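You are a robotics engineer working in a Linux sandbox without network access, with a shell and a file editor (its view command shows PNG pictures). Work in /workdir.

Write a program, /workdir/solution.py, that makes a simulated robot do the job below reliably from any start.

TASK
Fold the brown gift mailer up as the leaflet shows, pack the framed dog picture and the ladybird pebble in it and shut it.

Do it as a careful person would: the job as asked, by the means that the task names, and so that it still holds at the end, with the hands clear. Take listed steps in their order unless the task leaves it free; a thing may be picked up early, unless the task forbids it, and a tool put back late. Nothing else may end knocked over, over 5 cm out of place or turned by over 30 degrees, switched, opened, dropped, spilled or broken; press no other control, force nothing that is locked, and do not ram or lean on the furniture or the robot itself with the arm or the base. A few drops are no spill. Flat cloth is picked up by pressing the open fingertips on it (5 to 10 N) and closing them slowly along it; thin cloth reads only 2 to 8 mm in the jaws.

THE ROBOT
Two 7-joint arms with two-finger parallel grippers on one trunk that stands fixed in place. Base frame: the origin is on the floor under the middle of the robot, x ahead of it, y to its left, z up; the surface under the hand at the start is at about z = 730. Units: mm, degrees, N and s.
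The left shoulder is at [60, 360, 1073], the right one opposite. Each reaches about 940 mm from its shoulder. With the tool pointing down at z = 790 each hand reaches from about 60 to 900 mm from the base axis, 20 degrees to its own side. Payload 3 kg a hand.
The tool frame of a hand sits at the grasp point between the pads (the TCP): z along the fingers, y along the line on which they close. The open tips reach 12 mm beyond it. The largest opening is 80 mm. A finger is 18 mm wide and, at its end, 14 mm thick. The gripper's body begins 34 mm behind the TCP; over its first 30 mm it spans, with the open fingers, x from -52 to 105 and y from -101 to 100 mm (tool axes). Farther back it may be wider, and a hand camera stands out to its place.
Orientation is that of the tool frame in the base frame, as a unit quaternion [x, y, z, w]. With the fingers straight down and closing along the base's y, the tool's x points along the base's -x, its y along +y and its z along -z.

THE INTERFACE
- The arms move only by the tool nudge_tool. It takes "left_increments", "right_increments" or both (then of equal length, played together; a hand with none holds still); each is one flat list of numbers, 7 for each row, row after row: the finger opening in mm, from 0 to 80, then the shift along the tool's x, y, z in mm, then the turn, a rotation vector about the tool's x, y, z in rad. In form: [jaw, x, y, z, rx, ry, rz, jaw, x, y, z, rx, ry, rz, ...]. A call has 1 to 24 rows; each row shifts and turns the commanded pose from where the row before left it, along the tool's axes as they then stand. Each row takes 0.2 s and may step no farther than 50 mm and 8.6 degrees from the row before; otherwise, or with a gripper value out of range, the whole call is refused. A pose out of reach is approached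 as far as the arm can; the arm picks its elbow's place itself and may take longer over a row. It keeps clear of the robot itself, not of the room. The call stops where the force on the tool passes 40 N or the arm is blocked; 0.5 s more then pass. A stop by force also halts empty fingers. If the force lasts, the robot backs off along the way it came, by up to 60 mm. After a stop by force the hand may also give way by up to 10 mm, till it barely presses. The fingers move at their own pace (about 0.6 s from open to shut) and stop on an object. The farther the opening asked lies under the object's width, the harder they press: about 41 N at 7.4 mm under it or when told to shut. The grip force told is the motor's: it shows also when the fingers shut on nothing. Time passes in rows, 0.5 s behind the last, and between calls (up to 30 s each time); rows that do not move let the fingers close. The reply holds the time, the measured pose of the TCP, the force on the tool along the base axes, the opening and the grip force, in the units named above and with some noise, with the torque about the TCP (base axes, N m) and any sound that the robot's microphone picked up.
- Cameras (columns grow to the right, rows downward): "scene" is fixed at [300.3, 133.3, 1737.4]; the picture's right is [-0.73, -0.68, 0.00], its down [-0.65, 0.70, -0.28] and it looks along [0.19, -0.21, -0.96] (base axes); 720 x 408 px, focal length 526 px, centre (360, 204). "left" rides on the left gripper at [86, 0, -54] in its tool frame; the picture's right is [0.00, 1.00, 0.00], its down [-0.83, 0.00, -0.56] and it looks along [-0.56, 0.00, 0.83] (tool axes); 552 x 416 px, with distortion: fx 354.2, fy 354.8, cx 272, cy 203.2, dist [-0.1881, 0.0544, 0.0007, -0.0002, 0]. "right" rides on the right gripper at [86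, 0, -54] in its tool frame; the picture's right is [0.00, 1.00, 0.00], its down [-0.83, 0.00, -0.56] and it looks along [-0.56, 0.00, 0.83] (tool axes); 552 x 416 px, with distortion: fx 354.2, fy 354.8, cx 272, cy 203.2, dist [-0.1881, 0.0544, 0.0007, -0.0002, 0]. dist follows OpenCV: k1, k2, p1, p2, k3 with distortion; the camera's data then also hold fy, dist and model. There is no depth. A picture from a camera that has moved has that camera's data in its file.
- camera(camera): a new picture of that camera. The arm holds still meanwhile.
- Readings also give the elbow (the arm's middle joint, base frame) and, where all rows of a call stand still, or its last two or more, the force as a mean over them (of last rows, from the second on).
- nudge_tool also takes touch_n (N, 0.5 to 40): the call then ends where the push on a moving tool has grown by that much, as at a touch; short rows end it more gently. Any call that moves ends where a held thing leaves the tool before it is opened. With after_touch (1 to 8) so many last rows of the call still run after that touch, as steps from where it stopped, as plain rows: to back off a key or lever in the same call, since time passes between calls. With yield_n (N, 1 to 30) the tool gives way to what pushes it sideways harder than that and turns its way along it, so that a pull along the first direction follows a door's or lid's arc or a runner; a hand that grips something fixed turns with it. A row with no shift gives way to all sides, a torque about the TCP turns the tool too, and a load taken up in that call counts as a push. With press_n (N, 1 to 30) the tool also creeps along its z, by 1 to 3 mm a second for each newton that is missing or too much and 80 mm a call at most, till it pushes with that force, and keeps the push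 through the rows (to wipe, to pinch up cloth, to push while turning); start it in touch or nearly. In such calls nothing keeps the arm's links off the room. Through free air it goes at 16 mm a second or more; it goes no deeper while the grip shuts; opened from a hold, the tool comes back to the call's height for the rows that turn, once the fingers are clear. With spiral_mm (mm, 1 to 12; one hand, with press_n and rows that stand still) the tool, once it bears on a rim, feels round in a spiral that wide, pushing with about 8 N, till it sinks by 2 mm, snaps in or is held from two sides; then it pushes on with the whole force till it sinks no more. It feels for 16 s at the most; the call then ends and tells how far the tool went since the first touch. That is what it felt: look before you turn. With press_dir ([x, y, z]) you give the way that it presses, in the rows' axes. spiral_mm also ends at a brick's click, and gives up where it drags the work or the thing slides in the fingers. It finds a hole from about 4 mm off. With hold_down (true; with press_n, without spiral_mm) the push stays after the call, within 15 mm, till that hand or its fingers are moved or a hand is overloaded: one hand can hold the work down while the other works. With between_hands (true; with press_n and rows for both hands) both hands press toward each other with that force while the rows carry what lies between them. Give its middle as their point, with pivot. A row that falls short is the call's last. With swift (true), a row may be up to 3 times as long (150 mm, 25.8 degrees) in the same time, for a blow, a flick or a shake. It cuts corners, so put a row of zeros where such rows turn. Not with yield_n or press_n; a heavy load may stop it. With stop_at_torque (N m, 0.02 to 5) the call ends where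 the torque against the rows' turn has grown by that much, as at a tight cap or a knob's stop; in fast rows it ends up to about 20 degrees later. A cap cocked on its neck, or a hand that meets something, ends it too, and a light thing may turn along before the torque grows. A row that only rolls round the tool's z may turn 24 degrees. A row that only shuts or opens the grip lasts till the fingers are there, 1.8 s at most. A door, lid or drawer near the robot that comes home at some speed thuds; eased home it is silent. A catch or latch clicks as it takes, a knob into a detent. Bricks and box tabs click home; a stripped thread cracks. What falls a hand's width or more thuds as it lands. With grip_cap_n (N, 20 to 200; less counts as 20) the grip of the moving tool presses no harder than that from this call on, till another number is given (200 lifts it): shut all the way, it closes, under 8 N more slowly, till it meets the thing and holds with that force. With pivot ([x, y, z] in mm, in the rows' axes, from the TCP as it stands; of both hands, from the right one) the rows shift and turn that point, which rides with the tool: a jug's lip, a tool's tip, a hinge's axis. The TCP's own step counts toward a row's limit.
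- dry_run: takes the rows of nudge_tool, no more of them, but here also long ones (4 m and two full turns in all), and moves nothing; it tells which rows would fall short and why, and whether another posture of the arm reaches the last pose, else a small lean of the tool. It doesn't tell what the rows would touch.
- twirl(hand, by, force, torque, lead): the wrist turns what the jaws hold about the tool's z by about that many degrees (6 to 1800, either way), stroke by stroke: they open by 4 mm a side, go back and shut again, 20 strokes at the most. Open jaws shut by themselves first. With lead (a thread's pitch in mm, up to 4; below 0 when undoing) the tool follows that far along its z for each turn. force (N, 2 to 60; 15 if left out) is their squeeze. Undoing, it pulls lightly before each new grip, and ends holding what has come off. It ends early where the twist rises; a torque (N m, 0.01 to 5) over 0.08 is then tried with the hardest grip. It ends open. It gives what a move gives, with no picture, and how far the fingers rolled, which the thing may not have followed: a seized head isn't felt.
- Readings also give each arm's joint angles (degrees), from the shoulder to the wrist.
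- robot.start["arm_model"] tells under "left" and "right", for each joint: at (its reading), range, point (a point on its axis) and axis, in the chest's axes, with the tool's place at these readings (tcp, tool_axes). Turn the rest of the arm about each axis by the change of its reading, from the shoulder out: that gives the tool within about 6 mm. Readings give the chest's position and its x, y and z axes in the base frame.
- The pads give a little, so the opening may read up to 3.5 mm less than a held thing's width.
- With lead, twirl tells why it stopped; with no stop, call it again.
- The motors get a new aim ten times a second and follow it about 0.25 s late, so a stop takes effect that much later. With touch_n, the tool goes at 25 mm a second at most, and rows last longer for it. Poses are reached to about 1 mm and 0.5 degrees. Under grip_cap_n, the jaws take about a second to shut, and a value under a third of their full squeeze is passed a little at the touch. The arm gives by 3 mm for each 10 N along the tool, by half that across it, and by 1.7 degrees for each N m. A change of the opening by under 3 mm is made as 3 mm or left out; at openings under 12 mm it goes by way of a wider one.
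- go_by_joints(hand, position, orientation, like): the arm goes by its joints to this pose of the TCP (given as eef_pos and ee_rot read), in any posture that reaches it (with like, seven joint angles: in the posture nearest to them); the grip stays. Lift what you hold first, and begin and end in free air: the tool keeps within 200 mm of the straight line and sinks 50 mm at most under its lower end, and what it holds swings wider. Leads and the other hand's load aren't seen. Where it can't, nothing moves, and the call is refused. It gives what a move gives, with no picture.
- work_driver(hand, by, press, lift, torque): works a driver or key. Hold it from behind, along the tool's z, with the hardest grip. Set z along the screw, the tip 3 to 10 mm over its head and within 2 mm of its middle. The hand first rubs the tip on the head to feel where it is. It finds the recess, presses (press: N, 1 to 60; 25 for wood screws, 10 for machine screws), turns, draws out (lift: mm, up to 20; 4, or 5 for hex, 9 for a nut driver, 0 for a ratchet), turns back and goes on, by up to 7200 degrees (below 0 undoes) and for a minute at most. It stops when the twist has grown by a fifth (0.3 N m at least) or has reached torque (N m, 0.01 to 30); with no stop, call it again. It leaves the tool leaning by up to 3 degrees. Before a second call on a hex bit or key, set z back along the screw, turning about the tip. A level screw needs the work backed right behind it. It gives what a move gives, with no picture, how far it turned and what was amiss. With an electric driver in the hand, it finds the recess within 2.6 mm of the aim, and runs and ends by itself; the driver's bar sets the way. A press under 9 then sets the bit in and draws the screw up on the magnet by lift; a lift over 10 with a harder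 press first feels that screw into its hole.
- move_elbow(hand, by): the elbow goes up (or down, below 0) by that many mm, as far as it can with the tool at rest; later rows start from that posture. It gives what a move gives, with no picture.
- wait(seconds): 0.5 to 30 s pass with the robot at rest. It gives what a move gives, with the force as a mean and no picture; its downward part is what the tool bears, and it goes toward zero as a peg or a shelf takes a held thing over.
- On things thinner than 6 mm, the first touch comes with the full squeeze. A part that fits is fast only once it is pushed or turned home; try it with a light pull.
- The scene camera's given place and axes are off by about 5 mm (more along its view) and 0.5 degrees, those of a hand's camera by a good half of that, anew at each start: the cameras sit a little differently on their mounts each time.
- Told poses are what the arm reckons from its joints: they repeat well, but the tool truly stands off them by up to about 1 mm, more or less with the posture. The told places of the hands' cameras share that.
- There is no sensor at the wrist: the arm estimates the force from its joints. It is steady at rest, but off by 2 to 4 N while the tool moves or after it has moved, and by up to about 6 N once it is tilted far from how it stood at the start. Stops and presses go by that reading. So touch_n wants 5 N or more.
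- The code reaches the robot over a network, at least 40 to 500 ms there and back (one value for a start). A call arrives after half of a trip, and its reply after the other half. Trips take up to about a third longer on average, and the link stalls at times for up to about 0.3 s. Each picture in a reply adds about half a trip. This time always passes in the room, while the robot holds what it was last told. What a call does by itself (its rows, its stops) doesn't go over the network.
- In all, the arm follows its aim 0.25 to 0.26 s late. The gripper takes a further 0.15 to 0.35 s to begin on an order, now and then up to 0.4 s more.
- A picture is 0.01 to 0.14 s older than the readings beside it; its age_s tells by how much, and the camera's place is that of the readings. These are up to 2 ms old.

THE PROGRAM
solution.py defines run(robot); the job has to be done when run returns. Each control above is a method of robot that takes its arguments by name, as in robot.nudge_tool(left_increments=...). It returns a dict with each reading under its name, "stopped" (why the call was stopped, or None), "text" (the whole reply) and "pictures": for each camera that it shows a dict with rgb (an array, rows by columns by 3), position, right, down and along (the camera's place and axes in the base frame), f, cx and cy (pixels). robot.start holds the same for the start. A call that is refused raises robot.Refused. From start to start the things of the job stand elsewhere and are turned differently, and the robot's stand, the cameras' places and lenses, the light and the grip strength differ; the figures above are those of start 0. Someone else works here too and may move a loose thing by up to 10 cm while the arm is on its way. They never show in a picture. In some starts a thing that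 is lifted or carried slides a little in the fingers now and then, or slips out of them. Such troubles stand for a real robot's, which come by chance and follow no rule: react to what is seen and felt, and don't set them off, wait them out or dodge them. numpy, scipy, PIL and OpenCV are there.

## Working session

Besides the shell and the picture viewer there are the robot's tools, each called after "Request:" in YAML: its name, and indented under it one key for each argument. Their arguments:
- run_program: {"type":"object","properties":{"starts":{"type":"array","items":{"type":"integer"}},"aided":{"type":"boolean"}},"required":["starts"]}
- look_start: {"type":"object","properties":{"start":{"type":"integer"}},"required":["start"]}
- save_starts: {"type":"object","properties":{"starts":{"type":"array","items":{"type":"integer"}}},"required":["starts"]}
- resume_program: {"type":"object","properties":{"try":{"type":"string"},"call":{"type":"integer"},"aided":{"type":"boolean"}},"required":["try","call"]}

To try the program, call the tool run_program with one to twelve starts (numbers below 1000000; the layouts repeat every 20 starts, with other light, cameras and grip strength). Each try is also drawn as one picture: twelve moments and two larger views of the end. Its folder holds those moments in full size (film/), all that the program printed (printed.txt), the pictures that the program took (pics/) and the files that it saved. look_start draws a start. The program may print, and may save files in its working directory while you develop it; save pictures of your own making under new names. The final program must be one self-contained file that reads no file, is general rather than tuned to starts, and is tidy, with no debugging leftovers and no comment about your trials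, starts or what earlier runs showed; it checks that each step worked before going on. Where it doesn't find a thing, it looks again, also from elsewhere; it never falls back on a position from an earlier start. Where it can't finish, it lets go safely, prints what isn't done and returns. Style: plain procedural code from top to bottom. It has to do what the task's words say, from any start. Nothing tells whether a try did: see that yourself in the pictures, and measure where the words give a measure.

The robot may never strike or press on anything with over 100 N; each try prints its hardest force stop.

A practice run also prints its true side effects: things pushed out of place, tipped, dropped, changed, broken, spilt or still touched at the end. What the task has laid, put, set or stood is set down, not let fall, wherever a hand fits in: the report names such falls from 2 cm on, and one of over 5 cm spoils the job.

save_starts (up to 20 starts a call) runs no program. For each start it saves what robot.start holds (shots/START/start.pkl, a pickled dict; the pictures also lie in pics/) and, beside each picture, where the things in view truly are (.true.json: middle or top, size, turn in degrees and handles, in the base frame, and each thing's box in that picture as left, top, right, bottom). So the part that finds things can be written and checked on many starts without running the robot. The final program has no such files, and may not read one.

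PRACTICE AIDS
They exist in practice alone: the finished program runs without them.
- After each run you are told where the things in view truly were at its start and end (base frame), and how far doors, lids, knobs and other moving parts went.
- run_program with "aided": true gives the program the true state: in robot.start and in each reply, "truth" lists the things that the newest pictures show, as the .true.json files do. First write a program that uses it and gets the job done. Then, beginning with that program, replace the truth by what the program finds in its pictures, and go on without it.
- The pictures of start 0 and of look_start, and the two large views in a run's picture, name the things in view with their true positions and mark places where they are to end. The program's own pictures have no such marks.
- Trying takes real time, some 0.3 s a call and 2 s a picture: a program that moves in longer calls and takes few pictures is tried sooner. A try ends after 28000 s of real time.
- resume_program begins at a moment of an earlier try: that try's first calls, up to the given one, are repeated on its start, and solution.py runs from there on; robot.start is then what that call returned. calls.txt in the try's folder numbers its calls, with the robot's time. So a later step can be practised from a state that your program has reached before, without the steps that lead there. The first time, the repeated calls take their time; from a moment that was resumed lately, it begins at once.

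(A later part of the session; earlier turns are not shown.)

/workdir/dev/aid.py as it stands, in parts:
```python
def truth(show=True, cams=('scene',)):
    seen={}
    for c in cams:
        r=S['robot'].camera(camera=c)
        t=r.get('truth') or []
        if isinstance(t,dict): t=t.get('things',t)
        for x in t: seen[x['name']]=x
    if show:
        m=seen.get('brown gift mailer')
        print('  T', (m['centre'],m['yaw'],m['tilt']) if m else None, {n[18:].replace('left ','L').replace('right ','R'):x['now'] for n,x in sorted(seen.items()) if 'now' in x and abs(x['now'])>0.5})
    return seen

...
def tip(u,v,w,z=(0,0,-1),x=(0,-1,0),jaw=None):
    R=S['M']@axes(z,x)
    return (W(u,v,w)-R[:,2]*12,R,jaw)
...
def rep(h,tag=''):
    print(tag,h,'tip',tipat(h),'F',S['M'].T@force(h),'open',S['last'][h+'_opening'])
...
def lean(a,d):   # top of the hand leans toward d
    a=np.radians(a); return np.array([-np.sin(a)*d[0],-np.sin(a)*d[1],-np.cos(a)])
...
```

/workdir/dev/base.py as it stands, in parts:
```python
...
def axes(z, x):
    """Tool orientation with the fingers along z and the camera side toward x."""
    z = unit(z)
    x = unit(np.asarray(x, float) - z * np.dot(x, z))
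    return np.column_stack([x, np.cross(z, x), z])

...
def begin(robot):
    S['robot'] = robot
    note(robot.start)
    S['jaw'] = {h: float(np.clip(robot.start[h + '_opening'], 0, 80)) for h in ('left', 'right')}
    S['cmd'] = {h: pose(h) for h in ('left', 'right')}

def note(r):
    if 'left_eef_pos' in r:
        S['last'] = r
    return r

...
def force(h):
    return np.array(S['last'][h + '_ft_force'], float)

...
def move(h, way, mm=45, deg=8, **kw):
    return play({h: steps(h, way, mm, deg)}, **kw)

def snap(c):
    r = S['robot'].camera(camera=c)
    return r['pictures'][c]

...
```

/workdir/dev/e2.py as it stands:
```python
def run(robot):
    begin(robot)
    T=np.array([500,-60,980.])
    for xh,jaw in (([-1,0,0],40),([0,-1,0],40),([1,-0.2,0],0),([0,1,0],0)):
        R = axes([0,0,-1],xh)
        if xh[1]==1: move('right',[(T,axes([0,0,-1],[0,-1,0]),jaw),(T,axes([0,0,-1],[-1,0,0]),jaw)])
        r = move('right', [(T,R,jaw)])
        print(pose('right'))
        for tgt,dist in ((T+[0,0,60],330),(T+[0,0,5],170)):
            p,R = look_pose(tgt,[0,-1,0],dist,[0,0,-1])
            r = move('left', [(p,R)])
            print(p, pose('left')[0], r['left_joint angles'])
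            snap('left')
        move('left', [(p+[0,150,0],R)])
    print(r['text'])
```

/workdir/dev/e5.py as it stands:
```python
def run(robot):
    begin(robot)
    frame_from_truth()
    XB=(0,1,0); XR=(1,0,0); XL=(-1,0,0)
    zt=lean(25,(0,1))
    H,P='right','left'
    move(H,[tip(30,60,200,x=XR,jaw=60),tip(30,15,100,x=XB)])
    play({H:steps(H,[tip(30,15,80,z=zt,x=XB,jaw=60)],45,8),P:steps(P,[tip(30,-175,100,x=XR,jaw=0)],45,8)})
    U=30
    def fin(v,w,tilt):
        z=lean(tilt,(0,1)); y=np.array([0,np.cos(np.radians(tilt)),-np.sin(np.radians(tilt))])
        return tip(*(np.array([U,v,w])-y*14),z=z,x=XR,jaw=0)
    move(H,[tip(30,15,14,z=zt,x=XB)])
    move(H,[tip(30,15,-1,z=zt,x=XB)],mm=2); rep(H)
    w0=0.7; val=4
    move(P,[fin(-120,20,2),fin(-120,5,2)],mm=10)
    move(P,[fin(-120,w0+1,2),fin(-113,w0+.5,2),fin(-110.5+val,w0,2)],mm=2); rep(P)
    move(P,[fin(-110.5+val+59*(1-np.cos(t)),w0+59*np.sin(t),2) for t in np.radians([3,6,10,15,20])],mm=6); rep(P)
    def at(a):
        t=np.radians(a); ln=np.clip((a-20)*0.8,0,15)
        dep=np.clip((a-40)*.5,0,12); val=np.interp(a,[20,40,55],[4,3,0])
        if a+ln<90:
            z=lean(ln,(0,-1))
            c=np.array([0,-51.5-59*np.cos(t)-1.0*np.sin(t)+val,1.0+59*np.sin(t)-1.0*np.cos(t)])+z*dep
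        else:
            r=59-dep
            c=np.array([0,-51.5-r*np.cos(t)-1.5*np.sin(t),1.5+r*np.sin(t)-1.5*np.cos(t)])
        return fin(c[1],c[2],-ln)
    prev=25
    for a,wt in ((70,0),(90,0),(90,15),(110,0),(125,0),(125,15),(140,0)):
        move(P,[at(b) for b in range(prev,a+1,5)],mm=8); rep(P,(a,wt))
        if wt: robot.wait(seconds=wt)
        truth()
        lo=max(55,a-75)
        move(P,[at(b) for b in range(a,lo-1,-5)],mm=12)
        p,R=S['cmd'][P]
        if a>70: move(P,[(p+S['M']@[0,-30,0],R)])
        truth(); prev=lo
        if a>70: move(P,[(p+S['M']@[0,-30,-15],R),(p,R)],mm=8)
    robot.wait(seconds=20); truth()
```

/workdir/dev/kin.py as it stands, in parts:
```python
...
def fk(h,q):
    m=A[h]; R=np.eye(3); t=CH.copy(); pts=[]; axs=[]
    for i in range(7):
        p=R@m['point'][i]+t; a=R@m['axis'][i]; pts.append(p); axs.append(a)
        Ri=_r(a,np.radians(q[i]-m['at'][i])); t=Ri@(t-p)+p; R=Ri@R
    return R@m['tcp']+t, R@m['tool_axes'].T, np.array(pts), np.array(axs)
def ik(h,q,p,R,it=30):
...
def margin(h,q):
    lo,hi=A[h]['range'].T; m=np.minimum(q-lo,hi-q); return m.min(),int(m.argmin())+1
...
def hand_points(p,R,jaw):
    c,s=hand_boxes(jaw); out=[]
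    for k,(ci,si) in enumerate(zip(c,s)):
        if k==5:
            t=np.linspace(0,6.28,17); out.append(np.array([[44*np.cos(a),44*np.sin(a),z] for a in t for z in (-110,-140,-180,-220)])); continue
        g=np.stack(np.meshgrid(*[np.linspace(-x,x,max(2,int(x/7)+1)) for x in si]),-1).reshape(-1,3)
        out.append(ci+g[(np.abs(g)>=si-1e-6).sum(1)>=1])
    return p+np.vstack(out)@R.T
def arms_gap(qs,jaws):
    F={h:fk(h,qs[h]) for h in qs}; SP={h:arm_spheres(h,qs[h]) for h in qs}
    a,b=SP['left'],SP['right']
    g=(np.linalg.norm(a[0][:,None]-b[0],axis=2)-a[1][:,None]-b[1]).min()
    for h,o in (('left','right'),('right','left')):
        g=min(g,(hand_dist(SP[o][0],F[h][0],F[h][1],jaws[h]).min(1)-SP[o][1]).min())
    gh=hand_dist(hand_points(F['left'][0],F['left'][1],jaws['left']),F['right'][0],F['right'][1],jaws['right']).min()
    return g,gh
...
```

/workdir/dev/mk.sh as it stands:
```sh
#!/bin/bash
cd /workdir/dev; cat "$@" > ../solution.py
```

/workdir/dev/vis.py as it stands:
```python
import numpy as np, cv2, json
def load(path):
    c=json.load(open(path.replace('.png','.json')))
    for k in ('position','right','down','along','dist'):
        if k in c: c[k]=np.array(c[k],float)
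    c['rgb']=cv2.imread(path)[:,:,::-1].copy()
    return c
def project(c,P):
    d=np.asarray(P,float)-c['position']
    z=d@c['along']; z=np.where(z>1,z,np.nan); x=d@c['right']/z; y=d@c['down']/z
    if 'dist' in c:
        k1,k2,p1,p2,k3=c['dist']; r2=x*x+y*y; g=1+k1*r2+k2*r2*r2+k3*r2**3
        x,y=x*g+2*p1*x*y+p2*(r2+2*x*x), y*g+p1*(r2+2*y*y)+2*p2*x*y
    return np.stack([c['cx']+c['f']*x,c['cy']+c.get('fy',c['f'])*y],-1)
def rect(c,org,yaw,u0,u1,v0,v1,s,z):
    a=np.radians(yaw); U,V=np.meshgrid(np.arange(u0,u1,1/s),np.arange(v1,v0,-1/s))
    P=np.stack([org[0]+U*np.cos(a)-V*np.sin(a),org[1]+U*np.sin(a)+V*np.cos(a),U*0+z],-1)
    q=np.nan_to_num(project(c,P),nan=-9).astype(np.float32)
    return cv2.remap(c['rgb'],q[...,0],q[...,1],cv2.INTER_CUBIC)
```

```bash
cd /workdir/dev && cat > fake.py <<'EOF'
"""Kinematic stand-in: python3 fake.py START  (runs ../solution.py, reports conflicts)."""
import sys, json, pickle, numpy as np, io, contextlib
from kin import *
class Fake:
    class Refused(Exception): pass
    def __init__(s,start,mailer=None):
        s.start=pickle.load(open(f'/workdir/shots/{start}/start.pkl','rb'))
        s.q={h:np.array(s.start[h+'_joint angles']) for h in ('left','right')}
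        s.jaw={'left':80.,'right':80.}
        s.cmd={h:fk(h,s.q[h])[:2] for h in s.q}
        seen={}
        for c in ('scene','left','right'):
            for t in json.load(open(f'/workdir/shots/{start}/pics/000_{c}.true.json'))['things']: seen[t['name']]=t
        if mailer: seen['brown gift mailer'].update(centre=[mailer[0],mailer[1],731],yaw=mailer[2])
        s.truth=list(seen.values()); s.n=0; s.G=None; s.extra=None
    def reply(s):
        r={'stopped':None,'text':'','truth':s.truth,'pictures':{},'time':0}
        for h in s.q:
            p,R=fk(h,s.q[h])[:2]
            r.update({h+'_eef_pos':list(p),h+'_ee_rot':list(Rot.from_matrix(R).as_quat()),h+'_ft_force':[0,0,0],h+'_opening':s.jaw[h],h+'_joint angles':list(s.q[h]),h+'_grasp_force':0})
        return r
    def nudge_tool(s,left_increments=None,right_increments=None,**kw):
        s.n+=1
        inc={h:np.reshape(v,(-1,7)) for h,v in (('left',left_increments),('right',right_increments)) if v is not None}
        n=len(next(iter(inc.values()))); worst={}
        def low(k,v,i,x=''):
            if k not in worst or v<worst[k][0]: worst[k]=(v,i+1,x)
        for i in range(n):
            for h,a in inc.items():
                p,R=s.cmd[h]; row=a[i]
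                assert np.linalg.norm(row[1:4])<=50 and np.linalg.norm(row[4:])<=np.radians(8.6)
                s.cmd[h]=(p+R@row[1:4],R@Rot.from_rotvec(row[4:]).as_matrix()); s.jaw[h]=row[0]
                s.q[h],e=ik(h,s.q[h],*s.cmd[h]); low(h+' ik',-e*300,i); m=margin(h,s.q[h]); low(h+' joint',m[0],i,m[1])
                p,R=s.cmd[h]; P=hand_points(p,R,s.jaw[h]); body=P[((P-p)@R[:,2])<-30]; low(h+' table',body[:,2].min()-730,i)
            g,gh=arms_gap(s.q,s.jaw); low('arms',g,i); low('hands',gh,i)
            if s.extra: s.extra(s,low,i)
        lim={'ik':-1,'joint':6,'table':6,'arms':25,'hands':10}
        bad={k:(round(float(v[0])),)+v[1:] for k,v in worst.items() if v[0]<lim.get(k.split()[-1],2)}
        if bad:
            import traceback
            ln=[f'{f.name}:{f.lineno}' for f in traceback.extract_stack() if f.filename.endswith('solution.py')][:3]
            print('call',s.n,ln,bad,file=sys.stderr)
        return s.reply()
    def camera(s,camera): return s.reply()
    def wait(s,seconds): return s.reply()
if __name__=='__main__':
    r=Fake(int(sys.argv[1]),[float(x) for x in sys.argv[2:5]] or None)
    G={}; exec(compile(open('/workdir/solution.py').read(),'solution.py','exec'),G); r.G=G
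    with contextlib.redirect_stdout(io.StringIO()): G['run'](r)
    print('calls',r.n,{h:q.round() for h,q in r.q.items()})
EOF
python3 fake.py 17 2>&1 | head -8
python3 - <<'EOF'
s=open('/workdir/dev/e5.py').read()
i=s.index("    w0=0.7; val=4")
s=s[:i].replace('tip(30,15','tip(-10,20').replace('U=30','U=45')+'''    w0=0.7
    def at(a):
        t=np.radians(a); ln=np.interp(a,[0,10,25],[-2,-2,12])
        dep=np.interp(a,[30,60],[0,10]); val=np.interp(a,[0,15,35,60],[4,6,5,0])
        c=np.array([0,-51.5-59*np.cos(t)+val,w0+59*np.sin(t)])+lean(ln,(0,-1))*dep
        return fin(c[1],c[2],-ln)
    move(P,[fin(-120,20,2),fin(-120,5,2)],mm=10)
    move(P,[fin(-120,w0+1,2),fin(-113,w0+.5,2)],mm=2)
    move(P,[fin(-110,w0,2),fin(-108,w0,2)]+[at(a) for a in (0,3,7,12,18,24,30,36,42,48,54,60,66,72,78)],mm=8); rep(P); truth()
    move(P,[at(a) for a in (70,60,50)]+[fin(-135,35,-12)],mm=12); truth()
    XF=(0,-1,0)
    def at2(a,r=47):
        t=np.radians(a); ln=15
        z=np.array(lean(ln,(0,-1))); x=axes(z,XF)[:,0]
        c=np.array([U,-51.5-r*np.cos(t)-1.5*np.sin(t),1.5+r*np.sin(t)-1.5*np.cos(t)])
        if a+ln<90:
            c=np.array([U,-51.5-59*np.cos(t)-1.5,1.5+59*np.sin(t)])+z*12
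        return tip(*(c+9*x),z=z,x=XF)
    move(P,[tip(U,-135,40,z=lean(15,(0,-1)),x=XF)])
    for a,wt in ((90,0),(90,15),(110,0),(125,0),(125,15),(140,0),(155,0)):
        move(P,[at2(b) for b in list(range(30,a,10))+[a]],mm=12); rep(P,(a,wt))
        if wt: robot.wait(seconds=wt)
        truth()
        move(P,[at2(b) for b in range(a,29,-10)]+[tip(U,-135,25,z=lean(15,(0,-1)),x=XF)],mm=15)
        truth()
    robot.wait(seconds=20); truth()
'''
open('/workdir/dev/e5.py','w').write(s)
EOF
./mk.sh base.py aid.py e5.py; echo; python3 fake.py 17
```

```text
call 1 ['run:135', 'move:83', 'play:67'] {'arms': (23, 18, '')}
call 2 ['run:136', 'play:67'] {'left joint': (6, 6, 4)}
call 6 ['run:145', 'move:83', 'play:67'] {'hands': (9, 10, '')}
call 7 ['run:146', 'move:83', 'play:67'] {'hands': (7, 3, '')}
call 8 ['run:159', 'move:83', 'play:67'] {'hands': (7, 10, '')}
call 9 ['run:163', 'move:83', 'play:67'] {'hands': (7, 1, '')}
call 10 ['run:159', 'move:83', 'play:67'] {'arms': (9, 8, ''), 'hands': (7, 8, '')}
call 11 ['run:163', 'move:83', 'play:67'] {'arms': (9, 1, ''), 'hands': (7, 1, '')}

calls 23 {'left': array([ 48.,  28., -34., 160., -57., -29.,  21.]), 'right': array([  4.,  57.,  38., 104., -12.,  30., -87.])}call 1 ['run:135', 'move:83', 'play:67'] {'arms': (9, 18, '')}
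call 2 ['run:136', 'play:67'] {'left joint': (6, 6, 4), 'arms': (25, 1, '')}
call 11 ['run:166', 'move:83', 'play:67'] {'left joint': (4, 9, 6)}
call 12 ['run:163', 'move:83', 'play:67'] {'left joint': (5, 1, 6)}
call 15 ['run:166', 'move:83', 'play:67'] {'left joint': (4, 11, 6)}
call 16 ['run:163', 'move:83', 'play:67'] {'left joint': (4, 1, 6)}
call 19 ['run:166', 'move:83', 'play:67'] {'left joint': (4, 12, 6)}
call 20 ['run:163', 'move:83', 'play:67'] {'left joint': (5, 1, 6)}
call 22 ['run:163', 'move:83', 'play:67'] {'hands': (5, 16, '')}
call 23 ['run:166', 'move:83', 'play:67'] {'left joint': (4, 15, 6), 'hands': (5, 1, '')}
```

Request:
run_program:
  starts: [17]
  aided: true

```text
start 17: the program ran to its end; ended at 119 s after 44 calls; force stops 0; side effects: gift box is still touched; picture: runs/014_start17/film.png
truly, at the start (base frame, mm): brown gift mailer middle [491.0, 106.0, 731.0], turned -144.0 degrees; framed dog picture middle [530.0, -228.0, 738.0], turned -3.0 degrees; brown gift mailer inside top [493.0, 103.0, 733.0], turned -144.0 degrees; ladybird pebble middle [577.0, 328.0, 740.0], turned -101.0 degrees; teal painting smock middle [749.0, -317.0, 754.0], its own corners (two of the hem, then the upper outer ends) [[762.0, -221.0, 735.0], [837.0, -403.0, 733.0], [774.0, -360.0, 738.0], [694.0, -322.0, 733.0]], the middle of its top edge [815.0, -293.0, 731.0], 20% lying open; brown gift mailer tuck flap middle [629.0, -85.0, 731.0], turned to -0.0 degrees (shut 90.0, open 0.0); brown gift mailer left front ear middle [528.0, 231.0, 731.0], turned to -0.0 degrees (shut 90.0, open 0.0); brown gift mailer front wall middle [444.0, 172.0, 731.0], turned to 0.0 degrees (shut 90.0, open 0.0); brown gift mailer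 left outer wall middle [583.0, 172.0, 731.0], turned to -0.0 degrees (shut 90.0, open 0.0); brown gift mailer right lid wing middle [509.0, -79.0, 731.0], turned to 0.0 degrees (shut 90.0, open 0.0); brown gift mailer left wall top middle [609.0, 192.0, 731.0], turned to -0.0 degrees (shut 90.0, open 0.0); brown gift mailer lid middle [585.0, -24.0, 731.0], turned to -0.0 degrees (shut 90.0, open 0.0); mailer leaflet middle [846.0, 4.0, 863.0], turned -85.0 degrees; brown gift mailer left inner wall middle [635.0, 210.0, 731.0], turned to -0.0 degrees (shut 90.0, open 0.0); brown gift mailer right front ear middle [362.0, 111.0, 731.0], turned to -0.0 degrees (shut 90.0, open 0.0); brown gift mailer left back ear middle [621.0, 102.0, 731.0], turned to 0.0 degrees (shut 90.0, open 0.0)
truly, at the end (base frame, mm): brown gift mailer middle [494.0, 105.0, 731.0], turned -143.0 degrees; framed dog picture middle [530.0, -228.0, 738.0], turned -3.0 degrees; brown gift mailer inside top [496.0, 102.0, 733.0], turned -143.0 degrees; ladybird pebble middle [577.0, 328.0, 740.0], turned -101.0 degrees; brown gift mailer back wall middle [543.0, 40.0, 732.0], turned to 0.1 degrees (shut 90.0, open 0.0); brown gift mailer front wall middle [460.0, 151.0, 760.0], turned to 79.9 degrees (shut 90.0, open 0.0); brown gift mailer right front ear middle [376.0, 93.0, 758.0], turned to -9.7 degrees (shut 90.0, open 0.0); brown gift mailer left outer wall middle [585.0, 173.0, 732.0], turned to 0.1 degrees (shut 90.0, open 0.0); brown gift mailer left back ear middle [624.0, 103.0, 732.0], turned to 0.0 degrees (shut 90.0, open 0.0); brown gift mailer left front ear middle [540.0, 215.0, 758.0], turned to -9.7 degrees (shut 90.0, open 0.0); brown gift mailer right back ear middle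 [459.0, -20.0, 732.0], turned to 0.0 degrees (shut 90.0, open 0.0); brown gift mailer right outer wall middle [403.0, 38.0, 732.0], turned to 0.0 degrees (shut 90.0, open 0.0); brown gift mailer lid middle [590.0, -23.0, 732.0], turned to -0.1 degrees (shut 90.0, open 0.0); brown gift mailer left wall top middle [611.0, 193.0, 732.0], turned to -0.0 degrees (shut 90.0, open 0.0); brown gift mailer right wall top middle [377.0, 18.0, 732.0], turned to -0.0 degrees (shut 90.0, open 0.0); brown gift mailer left lid wing middle [665.0, 32.0, 732.0], turned to 0.0 degrees (shut 90.0, open 0.0)
truly, parts that move: brown gift mailer tuck flap turns from 90 (shut) to 0 (open) degrees: -0 at the start, -0 to -0 on the way, -0 at the end; brown gift mailer left front ear turns from 90 (shut) to 0 (open) degrees: -0 at the start, -22.4 to -0 on the way, -9.7 at the end; brown gift mailer front wall turns from 90 (shut) to 0 (open) degrees: 0 at the start, 0 to 145.7 on the way, 79.9 at the end; brown gift mailer left outer wall turns from 90 (shut) to 0 (open) degrees: -0 at the start, -0 to 0.2 on the way, 0.1 at the end; brown gift mailer right lid wing turns from 90 (shut) to 0 (open) degrees: 0 at the start, 0 to 0 on the way, 0 at the end; brown gift mailer left wall top turns from 90 (shut) to 0 (open) degrees: -0 at the start, -0 to -0 on the way, -0 at the end; brown gift mailer lid turns from 90 (shut) to 0 (open) degrees: -0 at the start, -0.1 to -0 on the way, -0.1 at the end; brown gift mailer left inner wall turns from 90 (shut) to 0 (open) degrees: -0 at the start, -0 to -0 on the way, -0 at the end
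 right tip [-10.5  20.4   6.6] F [ 4.5  2.9 20.5] open 59.8
 left tip [ 45.5 -76.1  45.8] F [ 1.  -4.6  2. ] open 0.0
  T ([494.0, 104.0, 731.0], -143.0, 0) {'front wall': 73.7}
  T ([494.0, 105.0, 731.0], -143.0, 0) {'front wall': 34.8}
(90, 0) left tip [ 45.  -62.2  46.3] F [ 0.5 -4.1 -0.8] open 0.0
  T ([494.0, 105.0, 731.0], -143.0, 0) {'front wall': 84.6}
  T ([494.0, 105.0, 731.0], -143.0, 0) {'front wall': 41.6}
(90, 15) left tip [ 45.  -61.4  46.4] F [ 0.9 -3.6 -0.4] open 0.0
  T ([494.0, 105.0, 731.0], -143.0, 0) {'front wall': 85.6}
  T ([494.0, 105.0, 731.0], -143.0, 0) {'front wall': 49.3}
(110, 0) left tip [ 45.5 -45.2  43.9] F [ 0.2 -4.2  0.6] open 0.0
  T ([494.0, 105.0, 731.0], -143.0, 0) {'front wall': 106.0}
  T ([494.0, 105.0, 731.0], -143.0, 0) {'front wall': 54.1}
(125, 0) left tip [ 45.2 -34.1  39.5] F [ 1.1 -2.5  1.4] open 0.0
  T ([494.0, 105.0, 731.0], -143.0, 0) {'front wall': 121.0}
  T ([494.0, 105.0, 731.0], -143.0, 0) {'front wall': 61.0}
(125, 15) left tip [ 45.6 -34.4  39. ] F [ 0.1 -3.6  0.6] open 0.0
  T ([494.0, 105.0, 731.0], -143.0, 0) {'front wall': 121.2}
  T ([494.0, 105.0, 731.0], -143.0, 0) {'front wall': 71.5}
(140, 0) left tip [ 45.7 -24.7  32.4] F [ 0.8 -3.7  4.9] open 0.0
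  T ([494.0, 105.0, 731.0], -143.0, 0) {'front wall': 135.9, 'Lfront ear': -2.1, 'Rfront ear': -2.1}
  T ([494.0, 105.0, 731.0], -143.0, 0) {'front wall': 74.9, 'Lfront ear': -1.2, 'Rfront ear': -1.2}
(155, 0) left tip [ 45.2 -19.8  26.5] F [ -0.5 -10.1  15.9] open 0.0
  T ([494.0, 105.0, 731.0], -143.0, 0) {'front wall': 145.7, 'Lfront ear': -22.4, 'Rfront ear': -22.4}
  T ([494.0, 105.0, 731.0], -143.0, 0) {'front wall': 79.9, 'Lfront ear': -9.7, 'Rfront ear': -9.7}
  T ([494.0, 105.0, 731.0], -143.0, 0) {'front wall': 79.9, 'Lfront ear': -9.7, 'Rfront ear': -9.7}
```

```bash
cd /workdir/dev && sed -i 's/for a,wt in ((90,0).*/for a,wt in ((133,0),(133,1),(133,1),(133,2),(133,4)):/; s/if wt: robot.wait(seconds=wt)/for _ in range(wt): robot.wait(seconds=30)/; s/robot.wait(seconds=20); truth()/for _ in range(2): robot.wait(seconds=30); truth()/' e5.py && ./mk.sh base.py aid.py e5.py
```

```text
(no output)
```

Request:
run_program:
  starts: [17]
  aided: true

```text
start 17: the program ran to its end; ended at 363 s after 44 calls; force stops 0; side effects: gift box is still touched; picture: runs/015_start17/film.png
truly, at the start (base frame, mm): brown gift mailer middle [491.0, 106.0, 731.0], turned -144.0 degrees; framed dog picture middle [530.0, -228.0, 738.0], turned -3.0 degrees; brown gift mailer inside top [493.0, 103.0, 733.0], turned -144.0 degrees; ladybird pebble middle [577.0, 328.0, 740.0], turned -101.0 degrees; teal painting smock middle [749.0, -317.0, 754.0], its own corners (two of the hem, then the upper outer ends) [[762.0, -221.0, 735.0], [837.0, -403.0, 733.0], [774.0, -360.0, 738.0], [694.0, -322.0, 733.0]], the middle of its top edge [815.0, -293.0, 731.0], 20% lying open; brown gift mailer tuck flap middle [629.0, -85.0, 731.0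], turned to -0.0 degrees (shut 90.0, open 0.0); brown gift mailer left front ear middle [528.0, 231.0, 731.0], turned to -0.0 degrees (shut 90.0, open 0.0); brown gift mailer front wall middle [444.0, 172.0, 731.0], turned to 0.0 degrees (shut 90.0, open 0.0); brown gift mailer left outer wall middle [583.0, 172.0, 731.0], turned to -0.0 degrees (shut 90.0, open 0.0); brown gift mailer right lid wing middle [509.0, -79.0, 731.0], turned to 0.0 degrees (shut 90.0, open 0.0); brown gift mailer left wall top middle [609.0, 192.0, 731.0], turned to -0.0 degrees (shut 90.0, open 0.0); brown gift mailer lid middle [585.0, -24.0, 731.0], turned to -0.0 degrees (shut 90.0, open 0.0); mailer leaflet middle [846.0, 4.0, 863.0], turned -85.0 degrees; brown gift mailer left inner wall middle [635.0, 210.0, 731.0], turned to -0.0 degrees (shut 90.0, open 0.0); brown gift mailer right front ear middle [362.0, 111.0, 731.0], turned to -0.0 degrees (shut 90.0, open 0.0); brown gift mailer left back ear middle [621.0, 102.0, 731.0], turned to 0.0 degrees (shut 90.0, open 0.0)
truly, at the end (base frame, mm): brown gift mailer middle [494.0, 105.0, 731.0], turned -143.0 degrees; framed dog picture middle [530.0, -228.0, 738.0], turned -3.0 degrees; brown gift mailer inside top [496.0, 102.0, 733.0], turned -143.0 degrees; ladybird pebble middle [577.0, 328.0, 740.0], turned -101.0 degrees; brown gift mailer back wall middle [542.0, 40.0, 732.0], turned to 0.1 degrees (shut 90.0, open 0.0); brown gift mailer front wall middle [459.0, 151.0, 760.0], turned to 77.6 degrees (shut 90.0, open 0.0); brown gift mailer right front ear middle [377.0, 90.0, 759.0], turned to 0.0 degrees (shut 90.0, open 0.0); brown gift mailer left outer wall middle [584.0, 173.0, 732.0], turned to 0.1 degrees (shut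 90.0, open 0.0); brown gift mailer left back ear middle [623.0, 103.0, 732.0], turned to 0.0 degrees (shut 90.0, open 0.0); brown gift mailer left front ear middle [541.0, 213.0, 759.0], turned to 0.0 degrees (shut 90.0, open 0.0); brown gift mailer right back ear middle [459.0, -20.0, 732.0], turned to 0.0 degrees (shut 90.0, open 0.0); brown gift mailer right outer wall middle [403.0, 37.0, 732.0], turned to 0.0 degrees (shut 90.0, open 0.0); brown gift mailer lid middle [590.0, -23.0, 732.0], turned to -0.1 degrees (shut 90.0, open 0.0); brown gift mailer left wall top middle [610.0, 193.0, 732.0], turned to -0.0 degrees (shut 90.0, open 0.0); brown gift mailer right wall top middle [377.0, 18.0, 732.0], turned to -0.0 degrees (shut 90.0, open 0.0); brown gift mailer left lid wing middle [665.0, 33.0, 732.0], turned to 0.1 degrees (shut 90.0, open 0.0)
truly, parts that move: brown gift mailer tuck flap turns from 90 (shut) to 0 (open) degrees: -0 at the start, -0 to -0 on the way, -0 at the end; brown gift mailer left front ear turns from 90 (shut) to 0 (open) degrees: -0 at the start, -0 to -0 on the way, 0 at the end; brown gift mailer front wall turns from 90 (shut) to 0 (open) degrees: 0 at the start, 0 to 130.9 on the way, 77.6 at the end; brown gift mailer left outer wall turns from 90 (shut) to 0 (open) degrees: -0 at the start, -0 to 0.2 on the way, 0.1 at the end; brown gift mailer right lid wing turns from 90 (shut) to 0 (open) degrees: 0 at the start, 0 to 0 on the way, 0 at the end; brown gift mailer left wall top turns from 90 (shut) to 0 (open) degrees: -0 at the start, -0 to -0 on the way, -0 at the end; brown gift mailer lid turns from 90 (shut) to 0 (open) degrees: -0 at the start, -0.1 to -0 on the way, -0.1 at the end; brown gift mailer left inner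 wall turns from 90 (shut) to 0 (open) degrees: -0 at the start, -0 to -0 on the way, -0 at the end
 right tip [-10.5  20.2   6.7] F [ 3.4  2.7 19.7] open 60.1
 left tip [ 45.5 -76.7  46.4] F [ 1.2 -4.5  1. ] open 0.0
  T ([494.0, 104.0, 731.0], -143.0, 0) {'front wall': 73.1}
  T ([494.0, 104.0, 731.0], -143.0, 0) {'front wall': 34.6}
(133, 0) left tip [ 45.4 -29.1  35.2] F [ 1.1 -3.5  0.7] open 0.0
  T ([494.0, 104.0, 731.0], -143.0, 0) {'front wall': 129.1}
  T ([494.0, 104.0, 731.0], -143.0, 0) {'front wall': 65.4}
(133, 1) left tip [ 45.1 -28.9  34.7] F [ 0.5 -4.4  0.4] open 0.0
  T ([494.0, 105.0, 731.0], -143.0, 0) {'front wall': 129.6}
  T ([494.0, 105.0, 731.0], -143.0, 0) {'front wall': 76.9}
(133, 1) left tip [ 45.3 -28.6  34.2] F [ 2.  -2.2  0.9] open 0.0
  T ([494.0, 105.0, 731.0], -143.0, 0) {'front wall': 130.4}
  T ([494.0, 105.0, 731.0], -143.0, 0) {'front wall': 77.5}
(133, 2) left tip [ 45.2 -28.2  34.4] F [-0.3 -2.9  0.9] open 0.0
  T ([494.0, 105.0, 731.0], -143.0, 0) {'front wall': 130.8}
  T ([494.0, 105.0, 731.0], -143.0, 0) {'front wall': 77.6}
(133, 4) left tip [ 44.9 -28.4  34.9] F [ 0.9 -2.2  2.4] open 0.0
  T ([494.0, 105.0, 731.0], -143.0, 0) {'front wall': 130.3}
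  T ([494.0, 105.0, 731.0], -143.0, 0) {'front wall': 77.6}
  T ([494.0, 105.0, 731.0], -143.0, 0) {'front wall': 77.6}
  T ([494.0, 105.0, 731.0], -143.0, 0) {'front wall': 77.6}
```

```bash
cd /workdir/dev && python3 -c "
from vis import *
ims=[]
for s in range(20):
    c=load(f'/workdir/shots/{s}/pics/000_scene.png')
    im=rect(c,[0,0],-90,-500,500,150,1000,0.36,730)[:,:,::-1].copy()
    for x in range(200,1000,100):
        cv2.line(im,(0,int((1000-x)*.36)),(im.shape[1],int((1000-x)*.36)),(255,0,0),1); cv2.putText(im,str(x),(0,int((1000-x)*.36)-2),0,0.35,(0,0,255),1)
    cv2.line(im,(180,0),(180,400),(255,0,0),1)
    cv2.putText(im,str(s),(320,20),0,0.7,(0,0,255),2); ims.append(im)
cv2.imwrite('/workdir/tmp/a.png',np.vstack([np.hstack(ims[i:i+4]) for i in range(0,20,4)]))
"
```

```text
(no output)
```

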